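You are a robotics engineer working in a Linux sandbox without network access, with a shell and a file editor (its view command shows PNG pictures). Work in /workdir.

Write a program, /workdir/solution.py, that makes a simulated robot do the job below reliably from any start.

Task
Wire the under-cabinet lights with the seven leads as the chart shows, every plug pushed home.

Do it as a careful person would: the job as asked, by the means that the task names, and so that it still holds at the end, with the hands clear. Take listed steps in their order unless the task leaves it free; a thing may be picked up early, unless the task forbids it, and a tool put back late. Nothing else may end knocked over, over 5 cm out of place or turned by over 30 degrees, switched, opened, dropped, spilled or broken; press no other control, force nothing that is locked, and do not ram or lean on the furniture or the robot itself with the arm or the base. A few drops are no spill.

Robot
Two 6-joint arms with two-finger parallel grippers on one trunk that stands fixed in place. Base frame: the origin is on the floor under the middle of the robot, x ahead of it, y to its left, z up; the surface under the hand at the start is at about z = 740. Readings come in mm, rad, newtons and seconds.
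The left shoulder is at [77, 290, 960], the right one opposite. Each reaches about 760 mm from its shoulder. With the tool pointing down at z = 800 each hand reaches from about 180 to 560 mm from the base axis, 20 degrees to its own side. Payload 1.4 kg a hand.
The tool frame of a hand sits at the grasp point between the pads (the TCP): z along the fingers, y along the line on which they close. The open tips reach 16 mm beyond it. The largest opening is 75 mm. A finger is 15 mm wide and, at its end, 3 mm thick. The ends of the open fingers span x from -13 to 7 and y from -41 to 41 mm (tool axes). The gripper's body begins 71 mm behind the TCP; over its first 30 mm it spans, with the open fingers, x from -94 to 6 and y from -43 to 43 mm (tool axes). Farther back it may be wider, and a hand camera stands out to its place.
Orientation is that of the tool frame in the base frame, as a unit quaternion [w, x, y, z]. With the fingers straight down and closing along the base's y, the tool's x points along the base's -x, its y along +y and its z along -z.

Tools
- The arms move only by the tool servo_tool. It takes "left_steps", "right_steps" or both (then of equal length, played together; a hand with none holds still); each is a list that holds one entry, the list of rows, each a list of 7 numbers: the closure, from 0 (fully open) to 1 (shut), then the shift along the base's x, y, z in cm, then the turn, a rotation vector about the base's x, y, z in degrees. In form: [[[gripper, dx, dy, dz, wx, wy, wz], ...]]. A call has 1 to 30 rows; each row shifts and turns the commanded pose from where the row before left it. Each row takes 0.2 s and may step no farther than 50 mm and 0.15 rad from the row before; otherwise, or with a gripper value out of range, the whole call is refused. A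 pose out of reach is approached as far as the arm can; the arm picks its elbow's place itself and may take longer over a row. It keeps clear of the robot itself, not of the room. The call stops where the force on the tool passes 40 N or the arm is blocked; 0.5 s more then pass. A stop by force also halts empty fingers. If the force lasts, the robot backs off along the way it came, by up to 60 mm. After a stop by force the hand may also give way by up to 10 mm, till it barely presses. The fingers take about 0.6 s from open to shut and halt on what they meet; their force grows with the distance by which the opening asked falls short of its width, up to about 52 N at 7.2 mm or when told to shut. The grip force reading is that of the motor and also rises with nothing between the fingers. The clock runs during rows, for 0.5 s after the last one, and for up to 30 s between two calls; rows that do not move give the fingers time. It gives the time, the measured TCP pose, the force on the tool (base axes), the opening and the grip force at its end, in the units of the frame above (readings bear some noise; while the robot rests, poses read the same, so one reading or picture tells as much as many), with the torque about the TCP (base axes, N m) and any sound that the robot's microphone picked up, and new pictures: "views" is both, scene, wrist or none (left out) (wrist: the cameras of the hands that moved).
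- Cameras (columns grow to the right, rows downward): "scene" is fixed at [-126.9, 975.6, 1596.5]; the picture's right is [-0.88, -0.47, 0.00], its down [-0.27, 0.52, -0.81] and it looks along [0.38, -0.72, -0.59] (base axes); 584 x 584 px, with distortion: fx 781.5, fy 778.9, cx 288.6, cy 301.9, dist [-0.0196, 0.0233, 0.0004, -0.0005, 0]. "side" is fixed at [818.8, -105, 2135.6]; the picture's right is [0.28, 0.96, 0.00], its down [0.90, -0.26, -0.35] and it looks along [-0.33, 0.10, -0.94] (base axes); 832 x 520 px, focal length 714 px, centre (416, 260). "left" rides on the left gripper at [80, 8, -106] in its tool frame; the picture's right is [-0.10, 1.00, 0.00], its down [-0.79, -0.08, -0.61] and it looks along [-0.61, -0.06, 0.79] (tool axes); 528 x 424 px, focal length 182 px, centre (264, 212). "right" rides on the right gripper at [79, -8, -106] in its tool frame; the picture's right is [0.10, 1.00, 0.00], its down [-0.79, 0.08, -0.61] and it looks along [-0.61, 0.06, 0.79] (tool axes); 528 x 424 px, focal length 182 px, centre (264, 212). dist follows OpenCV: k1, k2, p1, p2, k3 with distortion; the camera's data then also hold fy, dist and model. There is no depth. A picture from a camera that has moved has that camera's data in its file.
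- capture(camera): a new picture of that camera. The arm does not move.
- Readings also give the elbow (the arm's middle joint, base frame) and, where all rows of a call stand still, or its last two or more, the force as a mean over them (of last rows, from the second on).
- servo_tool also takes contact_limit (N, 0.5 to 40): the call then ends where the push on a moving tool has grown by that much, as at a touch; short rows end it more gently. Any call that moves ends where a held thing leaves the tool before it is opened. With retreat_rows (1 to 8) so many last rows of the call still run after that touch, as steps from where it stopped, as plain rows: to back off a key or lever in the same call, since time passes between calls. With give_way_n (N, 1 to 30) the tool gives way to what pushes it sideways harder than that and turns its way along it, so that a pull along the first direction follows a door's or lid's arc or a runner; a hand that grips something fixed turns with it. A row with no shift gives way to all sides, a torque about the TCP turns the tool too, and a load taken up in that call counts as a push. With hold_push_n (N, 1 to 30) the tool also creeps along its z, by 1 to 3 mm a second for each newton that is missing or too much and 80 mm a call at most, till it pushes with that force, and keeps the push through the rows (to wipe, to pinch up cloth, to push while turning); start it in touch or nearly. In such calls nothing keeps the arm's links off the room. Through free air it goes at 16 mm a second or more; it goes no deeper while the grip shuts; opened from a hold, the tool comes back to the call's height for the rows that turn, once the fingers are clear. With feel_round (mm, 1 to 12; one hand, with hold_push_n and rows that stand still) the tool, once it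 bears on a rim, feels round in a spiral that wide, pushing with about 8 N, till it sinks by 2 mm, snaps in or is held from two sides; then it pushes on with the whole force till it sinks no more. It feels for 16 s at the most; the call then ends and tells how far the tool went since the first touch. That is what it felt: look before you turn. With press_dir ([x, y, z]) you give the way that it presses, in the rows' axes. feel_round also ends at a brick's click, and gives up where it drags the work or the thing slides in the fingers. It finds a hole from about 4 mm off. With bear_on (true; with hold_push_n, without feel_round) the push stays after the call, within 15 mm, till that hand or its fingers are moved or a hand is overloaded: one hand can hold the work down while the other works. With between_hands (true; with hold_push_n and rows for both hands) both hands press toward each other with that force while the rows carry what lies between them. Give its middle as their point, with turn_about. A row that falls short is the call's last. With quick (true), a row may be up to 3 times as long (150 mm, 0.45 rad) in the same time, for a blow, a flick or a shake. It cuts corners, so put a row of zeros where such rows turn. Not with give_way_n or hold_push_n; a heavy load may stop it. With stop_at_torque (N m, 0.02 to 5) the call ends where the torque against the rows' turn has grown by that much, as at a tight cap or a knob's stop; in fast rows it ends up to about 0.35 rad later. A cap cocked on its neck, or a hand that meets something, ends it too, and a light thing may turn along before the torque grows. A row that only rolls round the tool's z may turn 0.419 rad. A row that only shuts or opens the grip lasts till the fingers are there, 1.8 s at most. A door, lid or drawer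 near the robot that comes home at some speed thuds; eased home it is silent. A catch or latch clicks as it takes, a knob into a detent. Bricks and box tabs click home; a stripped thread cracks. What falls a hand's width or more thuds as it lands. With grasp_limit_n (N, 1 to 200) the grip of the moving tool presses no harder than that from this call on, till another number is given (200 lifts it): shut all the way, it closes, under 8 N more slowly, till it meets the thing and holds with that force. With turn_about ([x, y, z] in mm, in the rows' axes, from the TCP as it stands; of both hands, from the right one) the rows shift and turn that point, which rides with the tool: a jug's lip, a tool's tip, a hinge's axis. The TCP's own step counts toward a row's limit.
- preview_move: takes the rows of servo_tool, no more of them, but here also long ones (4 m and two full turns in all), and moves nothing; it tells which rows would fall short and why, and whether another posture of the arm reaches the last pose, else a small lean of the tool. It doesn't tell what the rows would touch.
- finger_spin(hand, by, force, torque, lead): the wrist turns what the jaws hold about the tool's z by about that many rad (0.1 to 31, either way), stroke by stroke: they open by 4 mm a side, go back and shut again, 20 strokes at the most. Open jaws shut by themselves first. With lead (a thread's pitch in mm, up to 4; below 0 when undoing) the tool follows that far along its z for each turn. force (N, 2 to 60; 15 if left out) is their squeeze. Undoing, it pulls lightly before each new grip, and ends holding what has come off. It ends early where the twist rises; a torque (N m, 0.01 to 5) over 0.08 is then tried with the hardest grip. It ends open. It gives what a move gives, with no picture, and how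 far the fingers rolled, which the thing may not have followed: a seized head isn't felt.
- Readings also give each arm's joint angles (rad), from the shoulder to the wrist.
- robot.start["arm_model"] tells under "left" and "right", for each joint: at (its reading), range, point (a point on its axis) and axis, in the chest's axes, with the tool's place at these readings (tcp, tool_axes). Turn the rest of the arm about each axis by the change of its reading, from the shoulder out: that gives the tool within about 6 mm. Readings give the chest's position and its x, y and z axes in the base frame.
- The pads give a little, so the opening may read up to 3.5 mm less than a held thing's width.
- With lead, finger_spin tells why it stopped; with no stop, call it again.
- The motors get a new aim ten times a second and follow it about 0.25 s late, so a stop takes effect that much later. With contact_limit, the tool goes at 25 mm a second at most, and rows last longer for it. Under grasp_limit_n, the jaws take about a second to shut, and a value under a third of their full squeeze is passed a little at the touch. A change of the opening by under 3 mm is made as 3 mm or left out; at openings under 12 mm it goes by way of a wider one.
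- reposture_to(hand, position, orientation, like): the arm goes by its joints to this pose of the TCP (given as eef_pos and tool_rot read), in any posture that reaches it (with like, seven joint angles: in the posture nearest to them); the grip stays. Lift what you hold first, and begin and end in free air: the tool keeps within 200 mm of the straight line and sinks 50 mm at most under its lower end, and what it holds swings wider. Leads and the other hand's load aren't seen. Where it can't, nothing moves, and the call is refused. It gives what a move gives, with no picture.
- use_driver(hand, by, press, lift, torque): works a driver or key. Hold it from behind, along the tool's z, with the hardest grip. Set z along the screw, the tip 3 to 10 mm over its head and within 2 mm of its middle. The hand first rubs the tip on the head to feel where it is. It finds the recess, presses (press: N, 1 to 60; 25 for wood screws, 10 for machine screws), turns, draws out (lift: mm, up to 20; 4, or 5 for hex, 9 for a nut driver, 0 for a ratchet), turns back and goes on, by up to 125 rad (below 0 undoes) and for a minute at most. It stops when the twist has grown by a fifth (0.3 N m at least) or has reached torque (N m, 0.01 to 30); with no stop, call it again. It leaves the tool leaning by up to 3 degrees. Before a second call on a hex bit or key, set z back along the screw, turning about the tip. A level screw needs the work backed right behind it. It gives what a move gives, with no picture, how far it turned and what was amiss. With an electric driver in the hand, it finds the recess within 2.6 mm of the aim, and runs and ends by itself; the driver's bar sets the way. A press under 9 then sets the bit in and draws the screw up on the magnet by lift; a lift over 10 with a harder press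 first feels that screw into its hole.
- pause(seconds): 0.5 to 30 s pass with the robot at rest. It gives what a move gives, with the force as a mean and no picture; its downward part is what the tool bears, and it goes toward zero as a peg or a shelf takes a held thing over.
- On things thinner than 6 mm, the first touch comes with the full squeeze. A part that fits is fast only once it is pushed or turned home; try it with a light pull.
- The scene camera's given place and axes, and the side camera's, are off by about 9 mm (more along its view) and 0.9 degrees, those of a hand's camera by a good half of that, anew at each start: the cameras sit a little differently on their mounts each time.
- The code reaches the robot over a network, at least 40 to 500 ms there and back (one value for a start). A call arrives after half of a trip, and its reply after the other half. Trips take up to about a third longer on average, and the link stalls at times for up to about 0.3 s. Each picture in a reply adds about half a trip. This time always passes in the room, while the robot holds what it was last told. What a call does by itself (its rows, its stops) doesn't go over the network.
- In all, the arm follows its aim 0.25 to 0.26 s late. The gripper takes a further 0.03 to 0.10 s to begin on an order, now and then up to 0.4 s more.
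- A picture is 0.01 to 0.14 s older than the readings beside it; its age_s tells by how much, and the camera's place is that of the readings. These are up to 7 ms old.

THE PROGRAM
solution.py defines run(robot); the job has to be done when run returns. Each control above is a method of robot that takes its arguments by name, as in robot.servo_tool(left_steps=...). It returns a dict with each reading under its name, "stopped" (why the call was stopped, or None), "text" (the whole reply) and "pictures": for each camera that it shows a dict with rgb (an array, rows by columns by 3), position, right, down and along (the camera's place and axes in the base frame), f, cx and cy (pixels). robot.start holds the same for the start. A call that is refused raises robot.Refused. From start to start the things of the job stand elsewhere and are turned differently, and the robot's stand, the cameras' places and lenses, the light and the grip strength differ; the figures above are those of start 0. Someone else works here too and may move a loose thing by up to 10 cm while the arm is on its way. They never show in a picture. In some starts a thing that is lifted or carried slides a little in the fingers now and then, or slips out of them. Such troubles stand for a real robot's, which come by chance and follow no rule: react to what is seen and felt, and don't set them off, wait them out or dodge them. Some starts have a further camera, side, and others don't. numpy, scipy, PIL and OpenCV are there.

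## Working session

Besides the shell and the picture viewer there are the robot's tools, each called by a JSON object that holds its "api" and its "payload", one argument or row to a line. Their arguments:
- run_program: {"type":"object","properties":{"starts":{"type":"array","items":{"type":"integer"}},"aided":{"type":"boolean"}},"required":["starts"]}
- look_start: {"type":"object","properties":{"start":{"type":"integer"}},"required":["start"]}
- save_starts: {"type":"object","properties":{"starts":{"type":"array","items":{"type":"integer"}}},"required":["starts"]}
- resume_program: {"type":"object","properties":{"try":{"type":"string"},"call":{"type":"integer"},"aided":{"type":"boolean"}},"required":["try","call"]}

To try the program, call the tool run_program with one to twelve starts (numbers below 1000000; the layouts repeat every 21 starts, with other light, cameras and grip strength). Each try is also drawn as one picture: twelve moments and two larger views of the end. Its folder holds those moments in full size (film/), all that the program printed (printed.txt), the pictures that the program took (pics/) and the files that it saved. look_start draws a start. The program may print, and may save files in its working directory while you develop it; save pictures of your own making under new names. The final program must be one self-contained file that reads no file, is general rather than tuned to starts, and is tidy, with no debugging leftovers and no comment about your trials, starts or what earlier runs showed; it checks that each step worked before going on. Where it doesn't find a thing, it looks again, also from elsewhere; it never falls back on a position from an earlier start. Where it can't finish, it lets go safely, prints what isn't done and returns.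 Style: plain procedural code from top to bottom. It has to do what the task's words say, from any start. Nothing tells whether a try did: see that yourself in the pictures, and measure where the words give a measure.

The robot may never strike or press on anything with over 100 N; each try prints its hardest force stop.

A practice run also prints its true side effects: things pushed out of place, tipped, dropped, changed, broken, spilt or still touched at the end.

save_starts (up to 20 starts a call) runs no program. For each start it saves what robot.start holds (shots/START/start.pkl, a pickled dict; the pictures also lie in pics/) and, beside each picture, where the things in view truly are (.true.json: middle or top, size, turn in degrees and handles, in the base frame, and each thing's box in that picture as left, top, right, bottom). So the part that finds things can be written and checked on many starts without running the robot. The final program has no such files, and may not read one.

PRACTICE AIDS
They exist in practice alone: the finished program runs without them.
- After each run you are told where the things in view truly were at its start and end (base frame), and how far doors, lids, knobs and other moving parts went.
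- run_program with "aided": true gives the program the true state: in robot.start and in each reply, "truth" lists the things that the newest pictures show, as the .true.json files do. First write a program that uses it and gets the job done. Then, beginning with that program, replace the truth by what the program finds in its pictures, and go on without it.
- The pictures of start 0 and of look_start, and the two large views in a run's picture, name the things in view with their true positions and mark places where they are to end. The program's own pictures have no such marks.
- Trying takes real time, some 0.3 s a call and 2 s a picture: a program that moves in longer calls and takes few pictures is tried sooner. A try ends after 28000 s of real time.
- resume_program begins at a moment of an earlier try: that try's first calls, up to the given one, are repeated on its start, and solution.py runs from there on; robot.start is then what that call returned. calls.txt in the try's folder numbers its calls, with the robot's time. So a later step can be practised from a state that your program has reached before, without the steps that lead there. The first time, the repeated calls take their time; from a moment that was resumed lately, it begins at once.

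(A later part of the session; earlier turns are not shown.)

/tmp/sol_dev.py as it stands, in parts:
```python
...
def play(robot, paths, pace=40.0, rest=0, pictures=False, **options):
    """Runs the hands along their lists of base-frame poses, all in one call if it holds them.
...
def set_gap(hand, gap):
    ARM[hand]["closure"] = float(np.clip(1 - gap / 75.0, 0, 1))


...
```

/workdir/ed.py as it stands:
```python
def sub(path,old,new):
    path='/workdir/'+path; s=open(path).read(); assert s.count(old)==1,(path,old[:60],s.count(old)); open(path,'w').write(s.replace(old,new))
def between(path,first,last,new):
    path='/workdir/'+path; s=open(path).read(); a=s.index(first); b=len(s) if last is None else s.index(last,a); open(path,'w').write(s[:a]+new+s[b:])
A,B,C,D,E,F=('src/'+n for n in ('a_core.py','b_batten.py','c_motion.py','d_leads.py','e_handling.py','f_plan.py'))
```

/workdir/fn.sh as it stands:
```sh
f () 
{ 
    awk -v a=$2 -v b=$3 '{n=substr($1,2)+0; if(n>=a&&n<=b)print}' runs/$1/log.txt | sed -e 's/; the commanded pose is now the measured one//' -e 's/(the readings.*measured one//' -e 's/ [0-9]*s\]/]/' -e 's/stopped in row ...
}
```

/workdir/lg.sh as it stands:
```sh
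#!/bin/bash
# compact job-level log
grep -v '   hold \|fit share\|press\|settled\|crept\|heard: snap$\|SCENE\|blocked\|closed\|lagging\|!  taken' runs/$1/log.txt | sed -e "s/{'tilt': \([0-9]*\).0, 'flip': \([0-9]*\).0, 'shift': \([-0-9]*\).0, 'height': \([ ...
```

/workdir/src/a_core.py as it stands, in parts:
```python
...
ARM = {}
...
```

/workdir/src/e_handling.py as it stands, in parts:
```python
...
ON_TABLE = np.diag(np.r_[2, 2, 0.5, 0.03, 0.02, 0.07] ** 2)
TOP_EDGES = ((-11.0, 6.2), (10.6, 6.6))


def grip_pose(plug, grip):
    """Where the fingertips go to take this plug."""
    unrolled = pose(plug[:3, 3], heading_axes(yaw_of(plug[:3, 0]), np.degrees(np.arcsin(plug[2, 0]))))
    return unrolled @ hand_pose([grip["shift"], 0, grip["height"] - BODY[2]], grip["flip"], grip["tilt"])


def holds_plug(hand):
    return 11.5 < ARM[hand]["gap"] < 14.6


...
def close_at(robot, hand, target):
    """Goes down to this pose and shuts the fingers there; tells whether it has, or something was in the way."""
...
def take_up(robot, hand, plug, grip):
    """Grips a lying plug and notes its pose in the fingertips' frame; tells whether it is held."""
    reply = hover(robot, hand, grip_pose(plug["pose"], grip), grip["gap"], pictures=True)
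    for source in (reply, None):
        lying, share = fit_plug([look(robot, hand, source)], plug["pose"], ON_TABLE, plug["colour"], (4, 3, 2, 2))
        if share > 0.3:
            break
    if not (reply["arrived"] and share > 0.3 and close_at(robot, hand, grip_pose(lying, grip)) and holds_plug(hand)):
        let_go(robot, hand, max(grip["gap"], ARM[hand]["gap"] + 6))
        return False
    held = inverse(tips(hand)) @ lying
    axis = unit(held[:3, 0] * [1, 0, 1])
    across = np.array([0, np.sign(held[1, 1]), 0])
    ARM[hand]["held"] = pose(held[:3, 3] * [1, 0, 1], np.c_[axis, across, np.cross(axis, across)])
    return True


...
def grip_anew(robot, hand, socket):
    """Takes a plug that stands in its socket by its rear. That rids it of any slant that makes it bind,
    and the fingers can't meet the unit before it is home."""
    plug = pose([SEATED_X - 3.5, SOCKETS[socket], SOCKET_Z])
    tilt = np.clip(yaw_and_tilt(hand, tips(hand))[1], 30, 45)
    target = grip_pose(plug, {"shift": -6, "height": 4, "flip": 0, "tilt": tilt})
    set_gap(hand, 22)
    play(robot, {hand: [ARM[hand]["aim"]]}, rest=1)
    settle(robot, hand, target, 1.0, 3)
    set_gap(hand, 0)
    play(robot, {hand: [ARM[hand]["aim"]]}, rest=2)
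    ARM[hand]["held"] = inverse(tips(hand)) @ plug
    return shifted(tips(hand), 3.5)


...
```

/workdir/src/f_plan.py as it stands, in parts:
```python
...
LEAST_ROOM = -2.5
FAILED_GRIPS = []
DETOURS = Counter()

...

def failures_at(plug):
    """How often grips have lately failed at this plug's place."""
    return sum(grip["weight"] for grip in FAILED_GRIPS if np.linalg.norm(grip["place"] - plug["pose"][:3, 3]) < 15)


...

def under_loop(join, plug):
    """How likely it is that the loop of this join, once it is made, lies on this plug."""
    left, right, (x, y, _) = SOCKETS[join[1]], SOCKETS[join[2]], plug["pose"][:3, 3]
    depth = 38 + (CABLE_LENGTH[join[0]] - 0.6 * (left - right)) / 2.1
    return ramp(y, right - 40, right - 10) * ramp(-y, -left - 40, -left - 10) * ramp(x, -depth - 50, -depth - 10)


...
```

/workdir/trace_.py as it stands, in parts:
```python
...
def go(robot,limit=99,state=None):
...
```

{"api": "run_program", "payload": {
  "starts": [42,44,45,47,48,50,59,64]
}}

```text
start 42: the program ran to its end; ended at 1100 s after 463 calls; force stops 0; side effects: none; picture: runs/037_start42/film.png
truly, at the start (base frame, mm): white lead middle [345.0, 400.0, 743.0]; white plug middle [448.0, 386.0, 747.0], turned -115.0 degrees; white plug middle [423.0, 331.0, 747.0], turned -115.0 degrees; white lead middle [290.0, 206.0, 743.0]; white plug middle [383.0, 259.0, 747.0], turned -77.0 degrees; white plug middle [396.0, 200.0, 747.0], turned -77.0 degrees; blue lead middle [327.0, 79.0, 745.0]; blue plug middle [416.0, 145.0, 747.0], turned -68.0 degrees; blue plug middle [437.0, 90.0, 748.0], turned -70.0 degrees; white lead middle [340.0, 64.0, 766.0]; white plug middle [437.0, 22.0, 747.0], turned -15.0 degrees; white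 plug middle [363.0, -28.0, 750.0], turned -76.0 degrees; white lead middle [313.0, -108.0, 743.0]; white plug middle [418.0, -124.0, 747.0], turned -116.0 degrees; white plug middle [392.0, -178.0, 747.0], turned -115.0 degrees; black lead middle [285.0, -267.0, 743.0]
truly, at the end (base frame, mm): white lead middle [403.0, 363.0, 761.0]; white plug middle [497.0, 430.0, 782.0], turned -90.0 degrees; white plug middle [497.0, 293.0, 782.0], turned -90.0 degrees; white lead middle [411.0, 223.0, 764.0]; white plug middle [497.0, 333.0, 782.0], turned -89.0 degrees; white plug middle [497.0, 115.0, 782.0], turned -91.0 degrees; blue lead middle [398.0, -32.0, 760.0]; blue plug middle [499.0, 35.0, 782.0], turned -90.0 degrees; blue plug middle [499.0, -92.0, 782.0], turned -90.0 degrees; white lead middle [407.0, -89.0, 766.0]; white plug middle [496.0, -5.0, 782.0], turned -104.0 degrees; white plug middle [496.0, -176.0, 782.0], turned -27.0 degrees; white lead middle [398.0, -247.0, 761.0]; white plug middle [497.0, -216.0, 782.0], turned -90.0 degrees; white plug middle [497.0, -273.0, 782.0], turned -90.0 degrees; black lead middle [398.0, 139.0, 761.0]
taken 14 scenes 16 real 1385

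start 44: the program ran to its end; ended at 1254 s after 505 calls; force stops 0; side effects: none; picture: runs/037_start44/film.png
truly, at the start (base frame, mm): white lead middle [393.0, 239.0, 743.0]; white plug middle [494.0, 264.0, 747.0], turned -93.0 degrees; white plug middle [491.0, 204.0, 747.0], turned -93.0 degrees; white lead middle [404.0, 53.0, 743.0]; white plug middle [495.0, 109.0, 747.0], turned -77.0 degrees; white plug middle [510.0, 51.0, 747.0], turned -76.0 degrees; blue lead middle [360.0, -31.0, 743.0]; blue plug middle [470.0, -30.0, 747.0], turned -102.0 degrees; blue plug middle [458.0, -62.0, 747.0], turned -94.0 degrees; white lead middle [396.0, -151.0, 743.0]; white plug middle [500.0, -148.0, 747.0], turned -105.0 degrees; white plug middle [485.0, -206.0, 747.0], turned -105.0 degrees; white lead middle [307.0, -175.0, 744.0]; white plug middle [416.0, -169.0, 747.0], turned -100.0 degrees; white plug middle [396.0, -223.0, 747.0], turned -101.0 degrees; black lead middle [323.0, -410.0, 743.0]
truly, at the end (base frame, mm): white lead middle [453.0, 211.0, 760.0]; white plug middle [547.0, 280.0, 782.0], turned -90.0 degrees; white plug middle [547.0, 143.0, 782.0], turned -90.0 degrees; white lead middle [461.0, 73.0, 763.0]; white plug middle [547.0, 183.0, 782.0], turned -90.0 degrees; white plug middle [547.0, -35.0, 782.0], turned -90.0 degrees; blue lead middle [447.0, -180.0, 761.0]; blue plug middle [549.0, -115.0, 782.0], turned -90.0 degrees; blue plug middle [549.0, -242.0, 782.0], turned -90.0 degrees; white lead middle [456.0, -242.0, 761.0]; white plug middle [547.0, -155.0, 782.0], turned -90.0 degrees; white plug middle [547.0, -326.0, 782.0], turned -90.0 degrees; white lead middle [448.0, -397.0,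 761.0]; white plug middle [547.0, -366.0, 781.0], turned -90.0 degrees; white plug middle [547.0, -423.0, 782.0], turned -90.0 degrees; black lead middle [448.0, -10.0, 761.0]
taken 14 scenes 17 real 1485

start 45: the program ran to its end; ended at 1451 s after 615 calls; force stops 0; side effects: none; picture: runs/037_start45/film.png
truly, at the start (base frame, mm): white lead middle [337.0, 388.0, 743.0]; white plug middle [441.0, 395.0, 747.0], turned -103.0 degrees; white plug middle [428.0, 337.0, 747.0], turned -103.0 degrees; white lead middle [381.0, 212.0, 744.0]; white plug middle [463.0, 274.0, 747.0], turned -75.0 degrees; white plug middle [494.0, 207.0, 747.0], turned -79.0 degrees; blue lead middle [384.0, 156.0, 744.0]; blue plug middle [494.0, 146.0, 747.0], turned -113.0 degrees; blue plug middle [472.0, 89.0, 747.0], turned -109.0 degrees; white lead middle [411.0, -26.0, 743.0]; white plug middle [511.0, 4.0, 747.0], turned -90.0 degrees; white plug middle [511.0, -56.0, 747.0], turned -90.0 degrees; white lead middle [380.0, -140.0, 744.0]; white plug middle [478.0, -100.0, 747.0], turned -84.0 degrees; white plug middle [484.0, -160.0, 747.0], turned -86.0 degrees; black lead middle [358.0, -211.0, 744.0]
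truly, at the end (base frame, mm): white lead middle [453.0, 360.0, 761.0]; white plug middle [547.0, 430.0, 782.0], turned -89.0 degrees; white plug middle [547.0, 293.0, 782.0], turned -90.0 degrees; white lead middle [479.0, 237.0, 770.0]; white plug middle [547.0, 115.0, 782.0], turned 89.0 degrees; white plug middle [547.0, 333.0, 782.0], turned 90.0 degrees; blue lead middle [490.0, -57.0, 781.0]; blue plug middle [549.0, 35.0, 782.0], turned -90.0 degrees; blue plug middle [549.0, -92.0, 782.0], turned 115.0 degrees; white lead middle [456.0, -91.0, 761.0]; white plug middle [547.0, -5.0, 782.0], turned -90.0 degrees; white plug middle [547.0, -176.0, 782.0], turned -90.0 degrees; white lead middle [448.0, -248.0, 761.0]; white plug middle [547.0, -216.0, 782.0], turned -90.0 degrees; white plug middle [547.0, -273.0, 782.0], turned -90.0 degrees; black lead middle [448.0, 140.0, 760.0]
taken 14 scenes 28 real 1813

start 47: the program ran to its end; ended at 1295 s after 501 calls; force stops 0; side effects: none; picture: runs/037_start47/film.png
truly, at the start (base frame, mm): white lead middle [298.0, 297.0, 743.0]; white plug middle [402.0, 286.0, 747.0], turned -113.0 degrees; white plug middle [379.0, 231.0, 747.0], turned -113.0 degrees; white lead middle [352.0, 158.0, 743.0]; white plug middle [458.0, 151.0, 747.0], turned -110.0 degrees; white plug middle [437.0, 95.0, 747.0], turned -110.0 degrees; blue lead middle [368.0, 10.0, 743.0]; blue plug middle [477.0, 24.0, 747.0], turned -99.0 degrees; blue plug middle [468.0, -35.0, 747.0], turned -99.0 degrees; white lead middle [380.0, -97.0, 743.0]; white plug middle [483.0, -77.0, 747.0], turned -96.0 degrees; white plug middle [477.0, -137.0, 747.0], turned -96.0 degrees; white lead middle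 [300.0, -172.0, 743.0]; white plug middle [386.0, -110.0, 747.0], turned -70.0 degrees; white plug middle [406.0, -166.0, 747.0], turned -71.0 degrees; black lead middle [288.0, -334.0, 743.0]
truly, at the end (base frame, mm): white lead middle [453.0, 264.0, 761.0]; white plug middle [547.0, 330.0, 782.0], turned -90.0 degrees; white plug middle [547.0, 193.0, 782.0], turned -90.0 degrees; white lead middle [463.0, 127.0, 761.0]; white plug middle [547.0, 233.0, 782.0], turned -90.0 degrees; white plug middle [547.0, 15.0, 782.0], turned -90.0 degrees; blue lead middle [448.0, -131.0, 761.0]; blue plug middle [549.0, -65.0, 782.0], turned -90.0 degrees; blue plug middle [549.0, -192.0, 782.0], turned -90.0 degrees; white lead middle [457.0, -188.0, 761.0]; white plug middle [547.0, -105.0, 782.0], turned -90.0 degrees; white plug middle [547.0, -276.0, 782.0], turned -90.0 degrees; white lead middle [448.0, -347.0, 761.0]; white plug middle [547.0, -316.0, 782.0], turned -90.0 degrees; white plug middle [547.0, -373.0, 782.0], turned -90.0 degrees; black lead middle [464.0, 43.0, 764.0]
taken 14 scenes 17 real 1551

start 48: the program ran to its end; ended at 1442 s after 608 calls; force stops 0; side effects: none; picture: runs/037_start48/film.png
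truly, at the start (base frame, mm): white lead middle [301.0, 315.0, 743.0]; white plug middle [378.0, 385.0, 747.0], turned -64.0 degrees; white plug middle [404.0, 331.0, 747.0], turned -64.0 degrees; white lead middle [405.0, 204.0, 743.0]; white plug middle [478.0, 282.0, 747.0], turned -60.0 degrees; white plug middle [507.0, 229.0, 747.0], turned -60.0 degrees; blue lead middle [362.0, 141.0, 744.0]; blue plug middle [469.0, 170.0, 747.0], turned -91.0 degrees; blue plug middle [468.0, 109.0, 747.0], turned -93.0 degrees; white lead middle [413.0, 27.0, 744.0]; white plug middle [513.0, 53.0, 747.0], turned -91.0 degrees; white plug middle [512.0, -4.0, 747.0], turned -92.0 degrees; white lead middle [396.0, -25.0, 744.0]; white plug middle [500.0, -48.0, 747.0], turned -119.0 degrees; white plug middle [470.0, -100.0, 747.0], turned -120.0 degrees; black lead middle [384.0, -270.0, 743.0]
truly, at the end (base frame, mm): white lead middle [469.0, 367.0, 764.0]; white plug middle [547.0, 293.0, 782.0], turned -91.0 degrees; white plug middle [546.0, 430.0, 782.0], turned -91.0 degrees; white lead middle [462.0, 223.0, 759.0]; white plug middle [547.0, 333.0, 782.0], turned -90.0 degrees; white plug middle [546.0, 115.0, 782.0], turned -91.0 degrees; blue lead middle [448.0, -30.0, 761.0]; blue plug middle [549.0, 35.0, 782.0], turned -90.0 degrees; blue plug middle [549.0, -92.0, 782.0], turned -90.0 degrees; white lead middle [456.0, -88.0, 761.0]; white plug middle [547.0, -5.0, 782.0], turned -90.0 degrees; white plug middle [547.0, -176.0, 782.0], turned -90.0 degrees; white lead middle [448.0, -246.0, 761.0]; white plug middle [547.0, -216.0, 782.0], turned -91.0 degrees; white plug middle [547.0, -273.0, 782.0], turned -90.0 degrees; black lead middle [451.0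, 159.0, 761.0]
taken 14 scenes 18 real 1825

start 50: the program ran to its end; ended at 1298 s after 502 calls; force stops 0; side effects: none; picture: runs/037_start50/film.png
truly, at the start (base frame, mm): white lead middle [348.0, 241.0, 743.0]; white plug middle [451.0, 249.0, 747.0], turned -102.0 degrees; white plug middle [439.0, 190.0, 747.0], turned -102.0 degrees; white lead middle [285.0, -24.0, 743.0]; white plug middle [367.0, 43.0, 747.0], turned -67.0 degrees; white plug middle [390.0, -12.0, 747.0], turned -67.0 degrees; blue lead middle [368.0, 12.0, 745.0]; blue plug middle [473.0, -12.0, 747.0], turned -116.0 degrees; blue plug middle [446.0, -66.0, 747.0], turned -116.0 degrees; white lead middle [370.0, -125.0, 743.0]; white plug middle [474.0, -120.0, 747.0], turned -104.0 degrees; white plug middle [459.0, -178.0, 747.0], turned -104.0 degrees; white lead middle [321.0, -249.0, 743.0]; white plug middle [426.0, -232.0, 747.0], turned -98.0 degrees; white plug middle [417.0, -292.0, 747.0], turned -98.0 degrees; black lead middle [390.0, -437.0, 743.0]
truly, at the end (base frame, mm): white lead middle [453.0, 211.0, 761.0]; white plug middle [547.0, 280.0, 782.0], turned -90.0 degrees; white plug middle [547.0, 143.0, 782.0], turned -90.0 degrees; white lead middle [462.0, 73.0, 761.0]; white plug middle [547.0, 183.0, 782.0], turned -89.0 degrees; white plug middle [547.0, -35.0, 782.0], turned -91.0 degrees; blue lead middle [448.0, -176.0, 762.0]; blue plug middle [549.0, -115.0, 782.0], turned -90.0 degrees; blue plug middle [549.0, -242.0, 782.0], turned -90.0 degrees; white lead middle [457.0, -238.0, 761.0]; white plug middle [547.0, -155.0, 782.0], turned -90.0 degrees; white plug middle [547.0, -326.0, 782.0], turned -90.0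 degrees; white lead middle [448.0, -396.0, 762.0]; white plug middle [546.0, -366.0, 783.0], turned -90.0 degrees; white plug middle [547.0, -423.0, 782.0], turned -90.0 degrees; black lead middle [461.0, -22.0, 763.0]
taken 14 scenes 20 real 1545

start 59: the program ran to its end; ended at 1268 s after 467 calls; force stops 0; side effects: none; picture: runs/037_start59/film.png
truly, at the start (base frame, mm): white lead middle [324.0, 329.0, 743.0]; white plug middle [419.0, 373.0, 747.0], turned -81.0 degrees; white plug middle [428.0, 314.0, 747.0], turned -81.0 degrees; white lead middle [361.0, 177.0, 745.0]; white plug middle [438.0, 258.0, 747.0], turned -58.0 degrees; white plug middle [455.0, 204.0, 747.0], turned -54.0 degrees; blue lead middle [380.0, 127.0, 744.0]; blue plug middle [491.0, 139.0, 747.0], turned -99.0 degrees; blue plug middle [478.0, 79.0, 747.0], turned -100.0 degrees; white lead middle [366.0, 63.0, 744.0]; white plug middle [466.0, 35.0, 747.0], turned -121.0 degrees; white plug middle [435.0, -16.0, 747.0], turned -124.0 degrees; white lead middle [342.0, -152.0, 743.0]; white plug middle [437.0, -104.0, 747.0], turned -80.0 degrees; white plug middle [447.0, -163.0, 747.0], turned -80.0 degrees; black lead middle [311.0, -290.0, 743.0]
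truly, at the end (base frame, mm): white lead middle [453.0, 364.0, 760.0]; white plug middle [546.0, 430.0, 781.0], turned -90.0 degrees; white plug middle [547.0, 293.0, 782.0], turned -90.0 degrees; white lead middle [462.0, 223.0, 762.0]; white plug middle [547.0, 333.0, 782.0], turned -90.0 degrees; white plug middle [547.0, 115.0, 782.0], turned -91.0 degrees; blue lead middle [448.0, -34.0, 759.0]; blue plug middle [548.0, 35.0, 782.0], turned -90.0 degrees; blue plug middle [549.0, -92.0, 782.0], turned -90.0 degrees; white lead middle [457.0, -85.0, 761.0]; white plug middle [547.0, -5.0, 782.0], turned -90.0 degrees; white plug middle [547.0, -176.0, 782.0], turned -91.0 degrees; white lead middle [448.0, -247.0, 762.0]; white plug middle [547.0, -216.0, 782.0], turned -90.0 degrees; white plug middle [547.0, -273.0, 782.0], turned -90.0 degrees; black lead middle [448.0, 140.0, 761.0]
taken 14 scenes 19 real 1535

start 64: the program ran to its end; ended at 1096 s after 466 calls; force stops 0; side effects: none; picture: runs/037_start64/film.png
truly, at the start (base frame, mm): white lead middle [305.0, 324.0, 743.0]; white plug middle [407.0, 348.0, 747.0], turned -93.0 degrees; white plug middle [403.0, 288.0, 747.0], turned -93.0 degrees; white lead middle [282.0, 95.0, 743.0]; white plug middle [375.0, 146.0, 747.0], turned -78.0 degrees; white plug middle [387.0, 87.0, 747.0], turned -78.0 degrees; blue lead middle [405.0, 94.0, 745.0]; blue plug middle [515.0, 110.0, 747.0], turned -101.0 degrees; blue plug middle [504.0, 50.0, 747.0], turned -101.0 degrees; white lead middle [391.0, 9.0, 743.0]; white plug middle [494.0, -8.0, 747.0], turned -116.0 degrees; white plug middle [468.0, -62.0, 747.0], turned -116.0 degrees; white lead middle [397.0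, -192.0, 743.0]; white plug middle [500.0, -171.0, 747.0], turned -95.0 degrees; white plug middle [495.0, -230.0, 747.0], turned -95.0 degrees; black lead middle [275.0, -215.0, 742.0]
truly, at the end (base frame, mm): white lead middle [453.0, 310.0, 761.0]; white plug middle [547.0, 380.0, 782.0], turned -90.0 degrees; white plug middle [547.0, 243.0, 782.0], turned -90.0 degrees; white lead middle [461.0, 173.0, 764.0]; white plug middle [547.0, 283.0, 782.0], turned -90.0 degrees; white plug middle [547.0, 65.0, 782.0], turned -90.0 degrees; blue lead middle [448.0, -83.0, 761.0]; blue plug middle [549.0, -15.0, 782.0], turned -90.0 degrees; blue plug middle [549.0, -142.0, 782.0], turned -90.0 degrees; white lead middle [457.0, -141.0, 761.0]; white plug middle [547.0, -55.0, 782.0], turned -89.0 degrees; white plug middle [547.0, -226.0, 782.0], turned -89.0 degrees; white lead middle [448.0, -297.0, 762.0]; white plug middle [547.0, -266.0, 782.0], turned -90.0 degrees; white plug middle [547.0, -323.0, 782.0], turned -90.0 degrees; black lead middle [448.0, 89.0, 761.0]
taken 14 scenes 18 real 1369
```

```bash
cd /workdir; ./lg.sh 037_start45; for s in 42 44 45 47 48 50 59 64; do echo $s $(for k in MISSED REGRIP LOOSE LOST "BAD HOLD" FAILED thud "poor view" lagging "OUT OF" blocked "IN THE WAY" draw_out noway; do echo -n "${k// /_}:$(grep -c "$k" runs/037_start$s/log.txt) "; done | sed 's/[A-Za-z_]*:0 //g'); done
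```

```text
; resynced [[-0.6, -0.7, 1.8, 0.1, -0.1, -0.0], [0.7, -0.7, -0.1, -0.2, -0.1, 0.2]] 
12 white (-80,-422,7 -4d) -> 4 OUT ; r ; OK ; resynced [[-0.8, 1.3, -0.8, 0.2, -0.1, -0.1], [-0.7, -1.1, 1.3, 0.1, -0.1, -0.3]] 
38 white (-81,-481,7 -29d) -> 5 IN ; r ; OK 
64 black (-101,-278,7 -26d) -> ASIDE ; r t35 f0 s-2 h3.0 g27 r4.0 ; lay [-100.0, -500.0 0d] 
82 white (-58,-217,7 59d) -> 4 IN ; r ; OK 
109 white (-94,-186,7 44d) -> 3 OUT ; r ; OK 
134 white (-48,-111,7 1d) -> 3 IN ; r ; REGRIP ; OK 
173 white (-53,-65,7 38d) -> hub B ; r ; OK 
200 blue (-68,92,6 -23d) -> hub SWITCH lift ; l ; land [-165.0, -65.0 -45d] ; OK 
231 blue (-153,9,12 40d UP) -> touch switch ; r t40 f0 s-5 h6.5 g21 r-1.8 gap 21.0 FAILED 
246 blue (-75,9,7 49d) -> touch switch ; l t35 f0 s6 h6.5 g21 r-1.4 ; lay [-110.0, -147.0 0d] ; noway blue (-130,-113,9 29d) -> touch switch ; noway blue (-130,-113,10 29d) -> touch switch 
281 draw_out (-130,-113,10 29d) True 
288 blue (-114,-132,9 12d) -> touch switch ; r gap 26.9 FAILED 
302 blue (-115,-129,8 14d) -> touch switch ; r gap 26.9 FAILED ; noway blue (-115,-127,8 8d) -> touch switch 
323 blue (-115,-127,8 7d) -> touch switch ; r gap 26.9 FAILED ; noway blue (-117,-123,8 13d) -> touch switch ; noway blue (-118,-123,8 10d) -> touch switch 
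355 draw_out (-118,-123,8 10d) True ; noway blue (-116,-133,7 14d) -> touch switch 
369 blue (-116,-131,9 8d) -> touch switch ; r ; REGRIP ; OK 
407 white (-132,282,7 -13d) -> 2 OUT ; l ; OK 
434 white (-107,339,6 44d) -> 1 IN ; l ; OK 
461 white (-84,148,8 67d) -> 2 IN ; l ; OK 
491 white (-95,159,7 -42d) -> hub A ; l ; OK 
520 black (-103,-500,6 -1d) -> driver DC lift ; r t35 f0 s-2 h3.0 g27 r4.0 ; land [-115.0, 25.0 -45d] ; lay [-160.0, 100.0 0d] 
539 black (-148,25,6 3d) -> hub DC ; l ; OK 
566 black (-140,116,6 52d) -> driver DC ; l t35 f0 s-7 h3.0 g27 r3.9 ; REGRIP ; OK 
42 REGRIP:3
44 REGRIP:3 blocked:5
45 REGRIP:3 FAILED:4 draw_out:2 noway:6
47 MISSED:1 REGRIP:3 blocked:2
48 MISSED:1 REGRIP:8 blocked:7
50 REGRIP:1 FAILED:1
59 draw_out:1 noway:2
64 REGRIP:1 blocked:1 draw_out:1 noway:2
```

```bash
cd /workdir && . ./fn.sh; f 037_start45 223 330 175 | grep -v "noway" | head -50; cat sm.py | head -20; python sm.py 037_start45 9 10 13 15
```

```text
[231] SCENE 9  blu (-153,9,12 40d UP s1.31 t1.00)-hub SWITCH c79 m999
[231] JOB blue (-153,9,12 40d UP s1.31 t1.00) -> touch switch b1.7
[232]     fit share 0.50 moved [0.1, 0.5, -0.1, 0.4, 0.6, 2.1] [-153.4, 9.3, 12.0] ypr [42.2, -28.0, -8.0] 
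[236]     settled 0.9 [-0.4, 0.8, 0.2]
[237]     closed right [-157.7, 6.2, 12.4] ypr [-137.8, -11.8, -179.9] gap 0.0
[239]   take right {'tilt': 40.0, 'flip': 0.0, 'shift': -5.0, 'height': 6.5, 'gap': 21.0, 'room': -1.8, 'worth': -4.3} gap 21.0 FAILED
[246] SCENE 10  blu (-75,9,7 49d s1.41 t0.62)-hub SWITCH c26 m999
[246] JOB blue (-75,9,7 49d s1.41 t0.62) -> touch switch b2.0
[247]     fit share 0.61 moved [0.3, 0.4, -0.2, 0.1, -0.0, -2.7] [-74.3, 9.8, 6.3] ypr [46.5, -0.2, -0.3] 
[251]     settled 0.7 [-0.1, -0.7, -0.1]
[252]     closed left [-70.6, 12.9, 5.9] ypr [-133.6, -34.9, 180.0]
[252]   take left {'tilt': 35.0, 'flip': 0.0, 'shift': 6.0, 'height': 6.5, 'gap': 21.0, 'room': -1.4, 'worth': -7.1} [3.8, 0.0, -3.1] ang 35.1
[252]   lay [-110.0, -147.0, 7.0] ypr [0.0, -0.0, 0.0]
[263] SCENE 11  blu (-130,-113,9 29d s1.32 t0.59)-hub SWITCH c110 m999
[270] SCENE 12  blu (-130,-113,10 29d s1.33 t0.58)-hub SWITCH c110 m999
[277]     settled 2.2 [-2.0, -0.5, -1.0]
[278]     closed right [-168.3, -133.8, 11.0] ypr [-144.0, -14.7, 179.8] gap 3.8
[281] JOB draw_out (-130,-113,10 29d s1.33 t0.58) True
[288] SCENE 13  blu (-114,-132,9 12d s1.26 t0.55)-hub SWITCH c110 m999
[288] JOB blue (-114,-132,9 12d s1.26 t0.55) -> touch switch b0.0
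[289]     fit share 0.49 moved [-0.2, -0.3, 0.1, -1.2, -0.2, -1.5] [-114.4, -132.5, 8.9] ypr [9.9, -6.4, -2.8] 
[292]     settled 0.8 [-0.5, 0.5, 0.1]
[293]     closed right [-120.1, -133.1, 5.7] ypr [-170.1, -29.1, -179.7] gap 18.9
[295]   take right {'tilt': 35.0, 'flip': 0.0, 'shift': -5.0, 'height': 3.0, 'gap': 27.0, 'room': 4.0, 'worth': 4.0} gap 26.9 FAILED
[302] SCENE 14  blu (-115,-129,8 14d s1.28 t0.52)-hub SWITCH c110 m999
[302] JOB blue (-115,-129,8 14d s1.28 t0.52) -> touch switch b1.7
[303]     fit share 0.57 moved [0.8, 0.2, 0.2, -1.0, -0.2, -5.8] [-114.1, -128.9, 8.4] ypr [8.3, -3.0, -8.0] 
[306]     settled 1.1 [0.5, 0.8, 0.5]
[307]     closed right [-118.2, -129.2, 5.4] ypr [-171.7, -32.0, -179.8] gap 18.9
[309]   take right {'tilt': 35.0, 'flip': 0.0, 'shift': -5.0, 'height': 3.0, 'gap': 27.0, 'room': 4.0, 'worth': 4.0} gap 26.9 FAILED
[316] SCENE 15  blu (-115,-127,8 8d s1.22 t0.54)-hub SWITCH c110 m999
[323] SCENE 16  blu (-115,-127,8 7d s1.20 t0.50)-hub SWITCH c110 m999
[323] JOB blue (-115,-127,8 7d s1.20 t0.50) -> touch switch b2.7
[324]     fit share 0.35 moved [0.3, -0.1, 0.1, -0.3, -0.1, 5.4] [-115.0, -127.1, 8.5] ypr [12.8, 0.3, -2.0] 
[328]     settled 1.0 [0.1, 0.5, -0.8]
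[329]     closed right [-119.7, -128.2, 3.8] ypr [-167.0, -35.3, -179.9] gap 18.9
import sys,cv2,numpy as np
run=sys.argv[1]; ims=[]
for n in sys.argv[2:]:
    im=cv2.imread(f'/workdir/runs/{run}/scene{int(n):02}.png')[:440]; im=cv2.resize(im,None,fx=.62,fy=.62,interpolation=cv2.INTER_AREA); cv2.putText(im,n,(5,20),0,.7,(255,255,255),2); ims.append(im)
if len(ims)%2: ims.append(ims[0]*0)
cv2.imwrite('/workdir/v/a.png',np.vstack([np.hstack(ims[i:i+2]) for i in range(0,len(ims),2)]))
```

View /workdir/v/a.png

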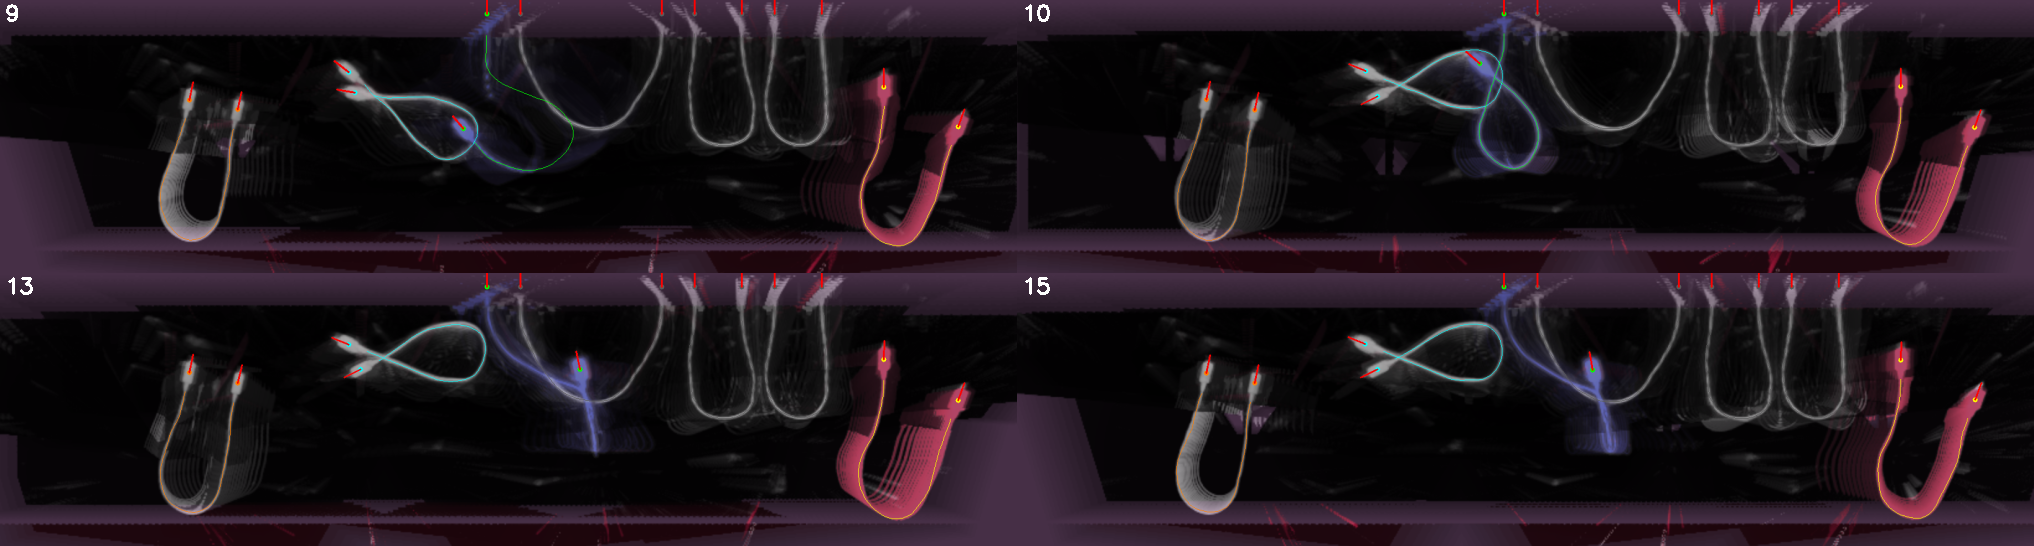

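```bash
cd /workdir && . ./fn.sh; for s in 44 48 47; do grep -A1 "blocked" runs/037_start$s/log.txt | grep press | awk '{printf "%s ",$4}'; echo; grep "resynced" runs/037_start$s/log.txt | tail -n +3 | cut -c1-120; done; cat pu.py; python pu.py 037; grep -B9 -A6 "MISSED" runs/037_start48/log.txt | cut -c1-150; grep -h "FAILED" runs/037_start50/log.txt -B5 | cut -c1-170
```

```text
25.0 25.0 24.0 24.0 25.0 
[147 351s]     resynced [[5.1, 0.1, 5.0, 0.0, -1.7, 0.1], [-0.6, 0.6, 2.5, 0.2, -0.0, -0.2]]
[198 510s]     resynced [[-1.0, 0.8, 0.6, -0.1, 0.4, -0.2], [5.7, 0.3, 3.4, 0.3, -1.7, 0.6]]
[250 624s]     resynced [[0.7, 1.6, -0.1, 0.1, -0.4, -0.0], [7.5, 0.3, 3.2, -0.1, -2.2, 0.4]]
[341 850s]     resynced [[1.3, -0.5, 0.1, 0.1, -0.1, 0.1], [7.0, -1.1, 4.3, -0.3, -1.9, -0.6]]
24.0 24.0 25.0 24.0 25.0 25.0 25.0 
[82 205s]     resynced [[-0.9, 1.8, -1.5, -0.3, 0.4, -0.3], [5.7, 2.4, 2.7, 0.1, -1.8, -0.4]]
[168 417s]     resynced [[0.5, 0.8, 0.1, 0.2, -0.4, 0.3], [5.4, -1.9, 3.9, -0.2, -1.6, -0.6]]
[409 964s]     resynced [[6.8, -0.7, 4.5, -0.2, -2.0, -0.1], [2.5, -0.1, -1.3, -0.0, 0.3, 0.3]]
[499 1172s]     resynced [[4.8, -1.8, 4.9, -0.4, -1.7, -0.2], [-0.6, -2.5, 2.6, -0.2, -0.1, -0.0]]
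24.0 25.0 
[314 826s]     resynced [[0.4, 0.4, 1.2, 0.1, -0.4, 0.3], [6.2, -1.8, 5.0, -0.5, -2.0, -0.4]]
import re,glob,sys
for f in sorted(glob.glob(f'runs/{sys.argv[1]}_*/log.txt')):
    out=[];cur=None
    for l in open(f):
        m=re.search(r'pin \[(.*?)\]',l); p=m and eval(m[1])
        if 'crept' in l: out.append('')
        elif 'press 14.0' in l: out[-1]+=f"{p[0]:.0f}({p[1]:.0f},{p[2]:.0f})"
        elif re.search(r'press (17|21|23|24|25|27|28|31)',l): out[-1]+=f" {l.split('press ')[1][:2]}"
        elif 'snap' in l: out[-1]+='*'
        elif 'MISSED' in l: out[-1]+=' M'
        elif 'REGRIP' in l: out[-1]+=' R'
        elif 'LOOSE' in l: out[-1]+=' LOOSE'
        elif '! stopped' in l and out: out[-1]+='!' if 'blocked' in l else '!F'
    print(f[9:-8],'|'.join(out))
start42 4(2,-0) 17* 21 24|2(1,1) 17 21* 23 25|3(-1,0)* 17|1(1,-0)* 17|5(-1,0)* 17|2(-1,0) 17 21 23 R* 21 24|*6(4,1)|2(2,2) 17 21 23 R 21* 24 25|6(2,-0) 17 21* 23 25|6(-3,0)* 17|1(-2,-0) 17 21 23 R 21* 24 25|4(1,-0)* 17|0(3,0) 17* 21 24|5(-2,-0) 17 21* 23 25
start44 2(-2,0) 17 21 23 R 21* 24 25|0(-2,1) 17* 21 24|1(-2,0) 17 21* 23 25|3(-1,-1) 17 21 23 R 21* 24! 25|2(-3,-0) 17 21* 23! 25|2(-1,0) 17 21 23 R 21! 24|3(-0,-0) 17* 21! 24|2(0,1) 17* 21 24|4(2,-0)* 17|5(1,-0) 17 21* 23! 25|4(2,-1) 17 21* 23 25|1(2,-0) 17* 21 24|2(-2,0) 17* 21 24|3(2,-0) 17* 21 24|*7(-3,0)
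start45 3(0,0)* 17|2(-3,0)* 17|1(1,0)* 17|*5(2,0)|1(1,0) 17 21 23 R 21* 24 25|*4(3,0)|6(-3,-0)* 17|4(2,1) 17 21 23 R 21* 24 25|2(-0,0) 17* 21 24|*6(2,-0)|3(2,-0) 17 21* 23 25|1(-2,1) 17* 21 24|2(-3,0)* 17|4(-2,-0) 17 21 23 R 21 24|2(-2,-0)* 17
start47 5(0,-0)* 17|6(-1,-0)* 17| M|2(-2,-0) 17 21* 23 25|2(-2,-0)* 17|3(-2,0)* 17|2(-1,0) 17* 21 24|2(2,0) 17 21* 23 25|*7(1,0)|6(1,0) 17 21 23 R 21! 24|6(1,-0) 17 21* 23! 25|6(2,-0) 17 21 23 R 21 24|5(1,-1) 17 21 23 R* 21 24|2(-1,-0)* 17|1(-2,-0)* 17|0(2,1) 17* 21 24|2(-2,-0) 17* 21 24
start48 2(-1,-0) 17 21 23 R 21! 24|2(-1,-0) 17* 21! 24|2(-2,0) 17* 21 24|4(-1,-0)* 17|1(1,0) 17 21* 23! 25| M|1(2,0)* 17|2(2,-0) 17 21* 23 25|5(3,1) 17* 21 24|5(2,0) 17 21* 23 25|3(-3,-1)* 17|2(0,-0) 17 21 23 R 21 24|1(2,-0) 17 21 23 R 21! 24 R* 25! 25|3(-0,0)* 17|2(2,-0) 17 21 23 R 21 24|2(2,-0) 17 21 23 R 21* 24! 25|3(-2,-0) 17* 21 24|2(-2,-0) 17 21 23 R 21 24|1(-2,-0) 17 21 23 R* 21 24
start50 *6(-1,-0)|4(0,-1) 17 21 23 R* 21 24|2(-2,0)* 17|2(0,2) 17* 21 24|1(-2,-0)* 17|2(-2,0)* 17|0(2,1) 17* 21 24|4(0,-0)* 17|6(-1,-1)* 17|6(2,-0)* 17|0(2,-0) 17 21* 23 25|4(-3,-0)* 17|2(2,-0) 17 21* 23 25|4(-2,-0) 17 21* 23 25
start59 1(-2,-0) 17* 21 24|3(-0,-0) 17 21* 23 25|3(2,-1) 17 21* 23 25|4(0,-0)* 17|4(0,-0)* 17|*6(2,1)|*7(3,0)|4(2,0)* 17|6(3,0) 17* 21 24|6(-3,-0) 17 21* 23 25|1(-2,-1) 17 21* 23 25|4(1,-0) 17* 21 24|5(-2,0)* 17|4(-2,0) 17 21* 23 25
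start64 3(-2,1)* 17|4(2,0)* 17|1(0,0) 17* 21 24|3(0,1)* 17|1(-0,0) 17* 21 24|*4(-3,1)|*6(3,1)|1(0,-0) 17 21* 23! 25|5(2,0) 17 21 23 R* 21 24|6(3,0)* 17|2(-2,-0) 17 21* 23 25|2(-0,-1) 17 21* 23 25|1(3,1) 17* 21 24|2(-1,-0) 17* 21 24
[168 417s]     resynced [[0.5, 0.8, 0.1, 0.2, -0.4, 0.3], [5.4, -1.9, 3.9, -0.2, -1.6, -0.6]]
[168 417s] SCENE 6  
[168 417s] JOB white (-45,-3,7 20d s1.40 t0.44) -> hub B b0.4
[169 426s]     fit share 0.91 moved [-2.0, -1.0, 0.3, 0.3, -0.3, 0.5] [-47.0, -4.3, 7.2] ypr [20.7, 0.5, 3.5] 
[173 430s]     settled 1.1 [0.5, 0.3, 1.0]
[174 431s]     closed right [-50.6, -5.6, 4.4] ypr [-159.5, -35.4, -179.8] gap 12.9
[174 431s]   take right {'tilt': 35.0, 'flip': 0.0, 'shift': -5.0, 'height': 3.0, 'gap': 27.0, 'room': 4.0, 'worth': 4.0} gap 12.9 [-4.8, -0.0, -0.0] 
[175 434s]     hold [-4.8, -0.0, -0.0] ang 34.9 -> [-4.8, 0.0, -0.0] ang 35.4 [-128.6, -58.8, 58.8] ypr [0.4, -30.1, -0.1] 
[181 444s]     crept pin [-1.3, -2.2, -2.7] ypr [0.3, -1.6, -1.0] gap 12.9 
[181 444s]   MISSED
[183 447s]     hold [-4.8, 0.0, -0.0] ang 35.4 -> [-4.8, 0.0, -0.0] ang 35.4 [-130.3, -59.6, 57.6] ypr [0.4, -29.6, -0.1] 
[189 457s]     crept pin [-0.3, -0.4, 0.5] ypr [0.2, -1.5, -0.7] gap 12.9 
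[190 460s]     press 14.0 -2.5 pin [0.8, 1.9, 0.5] ypr [0.4, 0.0, -0.0] gap 12.9
[191 463s]   !  heard: snap
[191 463s]     press 17.0 0.0 pin [5.9, -0.4, 0.4] ypr [0.1, -0.3, -0.5] gap 12.9
[192 466s]     press 20.0 0.0 pin [7.7, -0.1, 1.5] ypr [0.1, 0.0, -0.4] gap 12.9
[457 1187s] SCENE 18  bla (-161,138,7 18d s1.17 t0.54)-hub DC c84 m999
[457 1187s] JOB black (-161,138,7 18d s1.17 t0.54) -> driver DC b0.0
[458 1193s]     fit share 0.63 moved [1.9, 0.6, 0.3, 0.1, 0.2, 5.5] [-159.3, 138.3, 7.2] ypr [23.7, -1.0, 3.6] 
[462 1198s]     settled 1.1 [-0.0, 0.2, -1.0]
[463 1199s]     closed left [-164.5, 137.5, 2.3] ypr [-156.2, -34.3, 179.8] gap 17.6
[465 1202s]   take left {'tilt': 35.0, 'flip': 0.0, 'shift': -5.0, 'height': 3.0, 'gap': 27.0, 'room': 4.0, 'worth': 4.0} gap 27.5 FAILED
```

```bash
cd /workdir && PYTHONPATH=/workdir python - <<'E'
from ed import *
sub(E,'''def holds_plug(hand):
    return 11.5 < ARM[hand]["gap"] < 14.6
''','''def holds_plug(hand, on_edge=True):
    """Whether the opening is that of a plug; one that its twisted cable has rolled on to an edge is wider."""
    return 11.5 < ARM[hand]["gap"] < (19.8 if on_edge else 14.6)
''')
sub(E,'''    """Grips a lying plug and notes its pose in the fingertips' frame; tells whether it is held."""
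''','''    """Grips a lying plug and notes its pose in the fingertips' frame; tells whether it is held. A grip that is
    too wide may hold a cable as well, so it counts only at the second go and with nothing seen near by."""
    on_edge = grip["room"] > 2 and failures_at(plug) > 0.5
''')
sub(E,'''    if not (reply["arrived"] and share > 0.3 and close_at(robot, hand, grip_pose(lying, grip)) and holds_plug(hand)):
''','''    if not (reply["arrived"] and share > 0.3 and close_at(robot, hand, grip_pose(lying, grip))
            and holds_plug(hand, on_edge)):
''')
sub(E,'''    set_gap(hand, 22)
    play(robot, {hand: [ARM[hand]["aim"]]}, rest=1)''','''    set_gap(hand, ARM[hand]["gap"] + 9)
    play(robot, {hand: [ARM[hand]["aim"]]}, rest=1)''')
s=open('src/f_plan.py').read()
a=s.index('def failures_at(plug):'); b=s.index('def under_loop(')
block=s[a:b]
sub(F,block,'')
sub(F,'FAILED_GRIPS = []\n','')
sub(E,'TOP_EDGES = ((-11.0, 6.2), (10.6, 6.6))\n\n\n','TOP_EDGES = ((-11.0, 6.2), (10.6, 6.6))\nFAILED_GRIPS = []\n\n\n'+block)
E
ls runs/037_start45/state2[89]*; cat > solution.py <<'E'
import sys; sys.path.insert(0,'/workdir')
import trace_ as T
def run(robot): T.go(robot,limit=3,state='/workdir/runs/037_start45/state295.pkl')
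E
```

```text
runs/037_start45/state281.pkl
runs/037_start45/state295.pkl
```

{"api": "resume_program", "payload": {
  "try": "037_start45",
  "call": 295,
  "aided": true
}}

```text
start 45: the program ran to its end; ended at 959 s after 120 calls; force stops 0; side effects: none; picture: runs/038_start45/film.png
truly, at the start (base frame, mm): white lead middle [337.0, 388.0, 743.0]; white plug middle [441.0, 395.0, 747.0], turned -103.0 degrees; white plug middle [428.0, 337.0, 747.0], turned -103.0 degrees; white lead middle [381.0, 212.0, 744.0]; white plug middle [463.0, 274.0, 747.0], turned -75.0 degrees; white plug middle [494.0, 207.0, 747.0], turned -79.0 degrees; blue lead middle [384.0, 156.0, 744.0]; blue plug middle [494.0, 146.0, 747.0], turned -113.0 degrees; blue plug middle [472.0, 89.0, 747.0], turned -109.0 degrees; white lead middle [411.0, -26.0, 743.0]; white plug middle [511.0, 4.0, 747.0], turned -90.0 degrees; white plug middle [511.0, -56.0, 747.0], turned -90.0 degrees; white lead middle [380.0, -140.0, 744.0]; white plug middle [478.0, -100.0, 747.0], turned -84.0 degrees; white plug middle [484.0, -160.0, 747.0], turned -86.0 degrees; black lead middle [358.0, -211.0, 744.0]
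truly, at the end (base frame, mm): white lead middle [452.0, 359.0, 761.0]; white plug middle [547.0, 429.0, 782.0], turned -88.0 degrees; white plug middle [547.0, 293.0, 782.0], turned -90.0 degrees; white lead middle [466.0, 101.0, 746.0]; white plug middle [446.0, 187.0, 748.0], turned -153.0 degrees; white plug middle [476.0, 202.0, 747.0], turned 158.0 degrees; blue lead middle [491.0, -58.0, 782.0]; blue plug middle [549.0, 35.0, 782.0], turned -90.0 degrees; blue plug middle [549.0, -92.0, 782.0], turned -90.0 degrees; white lead middle [456.0, -92.0, 761.0]; white plug middle [547.0, -5.0, 782.0], turned -89.0 degrees; white plug middle [547.0, -176.0, 782.0], turned -90.0 degrees; white lead middle [448.0, -248.0, 761.0]; white plug middle [547.0, -216.0, 782.0], turned -90.0 degrees; white plug middle [547.0, -273.0, 782.0], turned -90.0 degrees; black lead middle [333.0, -463.0, 743.0]
taken 10 scenes 3 real 323
```

```bash
cd /workdir; . ./fn.sh; f 038_start45 295 365 160 | head -40; grep -n "holds_plug" src/*.py | cut -c1-150; cat solution.py
```

```text
[302]     resynced [[0.3, 0.6, 2.2, -0.1, -0.1, 0.1], [1.4, 0.1, 0.3, -0.2, -0.0, 0.1]]
[302] SCENE 1  blu (-115,-129,8 11d s1.17 t0.51)-hub SWITCH c110 m999
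[302] JOB blue (-115,-129,8 11d s1.17 t0.51) -> touch switch b1.7
[303]     fit share 0.44 moved [1.6, 0.0, 0.2, -1.3, -0.0, -3.9] [-113.8, -128.6, 8.2] ypr [6.6, -5.9, 1.7] truth [-91.4, -126.9, 11.0] (2.0, 81)
[307]     settled 0.8 [0.2, -0.2, -0.7]
[308]     closed right [-117.5, -128.9, 4.3] ypr [-173.4, -29.2, -179.8] gap 18.9
[308]   take right {'tilt': 35.0, 'flip': 0.0, 'shift': -5.0, 'height': 3.0, 'gap': 27.0, 'room': 4.0, 'worth': 4.0} gap 18.9 [-5.2, -0.0, -1.6] ang 35.1
[309]     hold [-5.2, -0.0, -1.6] ang 35.1 -> [-5.6, 0.0, -2.2] ang 35.1 [-128.0, -144.8, 57.8] ypr [0.5, -29.1, 0.7] truth [-104.4, -142.9, 60.0] (-31.0, 58)
[315]     crept pin [3.2, -0.4, -1.3] ypr [0.4, -0.8, -0.5] gap 18.7 
[316]     press 14.0 -2.5 pin [6.0, 2.8, -1.1] ypr [-0.0, 1.0, 0.8] gap 18.7
[317]     press 17.0 0.0 pin [8.4, -0.5, -0.9] ypr [0.2, -0.4, -0.1] gap 18.7
[318]     press 21.0 0.0 pin [9.1, 0.3, -0.4] ypr [0.1, 0.1, 0.1] gap 18.7
[319]     press 23.0 0.0 pin [9.6, -0.2, -1.5] ypr [0.0, -0.4, -0.2] gap 18.7
[320]     press -2 -4 pin [7.6, 2.9, -2.0] ypr [0.6, -0.6, 0.0] gap 18.7
[321]     press 0 0 pin [9.6, -0.5, -1.1] ypr [0.0, -0.3, -0.1] gap 18.7
[324]     settled 0.3 [0.1, 0.1, 0.2]
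[325]   REGRIP
[326]     press 21.0 0.0 pin [9.6, -1.6, -0.2] ypr [0.0, -0.5, -0.2] gap 18.2
[327]     press 24.0 0.0 pin [10.1, -1.7, -0.7] ypr [-0.0, -0.2, -0.1] gap 18.2
[328]     press 0.0 -14.0 pin [-16.3, -3.5, -6.8] ypr [0.2, -0.8, -0.8] gap 18.2
[330]     hold [-6.9, -1.0, 1.4] ang 34.8 -> [-6.8, -1.0, 1.6] ang 34.8 [-129.8, -146.0, 56.7] ypr [0.5, -29.3, 0.1] truth [-106.5, -142.9, 58.0] (-29.0, 63)
[336]     crept pin [2.4, -1.5, -1.6] ypr [-0.1, -0.7, -0.6] gap 18.2 
[337]     press 14.0 -2.5 pin [4.0, 1.7, -1.5] ypr [0.2, 0.6, 0.5] gap 18.2
[338]     press 17.0 0.0 pin [9.2, -0.8, -0.7] ypr [0.2, -0.2, -0.2] gap 18.4
[339]     press 21.0 0.0 pin [9.0, 0.3, -1.5] ypr [0.2, -0.2, -0.2] gap 18.4
[340]     press 23.0 0.0 pin [9.3, -0.5, -1.2] ypr [0.0, -0.2, 0.1] gap 18.4
[341]     press -2 -4 pin [7.4, 2.4, -2.0] ypr [0.4, -0.6, 0.1] gap 18.4
[342]     press 0 0 pin [9.6, -0.6, -0.9] ypr [-0.0, -0.2, -0.0] gap 18.4
[343]     settled 0.6 [0.5, 0.2, -0.2]
[344]   REGRIP
[345]     press 21.0 0.0 pin [8.4, -0.2, -0.5] ypr [0.1, -0.1, -0.0] gap 18.2
[346]     press 24.0 0.0 pin [8.7, -0.6, -0.7] ypr [0.0, -0.3, -0.2] gap 18.2
[347]     press -2 -4 pin [6.6, 2.6, -1.3] ypr [0.6, -0.5, 0.1] gap 18.2
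[348]     press 0 0 pin [8.8, -1.0, -0.6] ypr [0.1, -0.4, -0.1] gap 18.2
[351]     settled 0.9 [0.7, 0.2, 0.5]
[352]   REGRIP
[353]     press 25.0 0.0 pin [8.0, 0.9, -0.2] ypr [0.1, -0.3, -0.1] gap 18.2
[354]   ! r 12 (right hand): the arm was blocked heard: snap
[355]     press 28.0 0.0 pin [13.2, -1.4, 1.5] ypr [-0.3, 0.1, 0.9] gap 18.1
[356]     press 25.0 0.0 pin [13.6, -2.0, 2.0] ypr [-0.2, 1.0, 0.0] gap 18.1
src/e_handling.py:79:def holds_plug(hand, on_edge=True):
src/e_handling.py:122:            and holds_plug(hand, on_edge)):
src/e_handling.py:198:    if not reply["arrived"] or not holds_plug(hand):
src/e_handling.py:239:    return holds_plug(hand) and (ARM[hand]["snapped"] or (depth > -2.5 and np.linalg.norm(aside) < 6))
src/e_handling.py:246:    if not (reply["arrived"] and holds_plug(hand)):
src/e_handling.py:262:    firm = holds_plug(hand) and tips(hand)[0, 3] > before - 5
src/e_handling.py:297:    if not (ARM[hand]["snapped"] and holds_plug(hand)):
src/e_handling.py:316:        if not holds_plug(hand):
src/f_plan.py:239:                if holds_plug(hand):
src/f_plan.py:275:    elif holds_plug(hand):
import sys; sys.path.insert(0,'/workdir')
import trace_ as T
def run(robot): T.go(robot,limit=3,state='/workdir/runs/037_start45/state295.pkl')
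```

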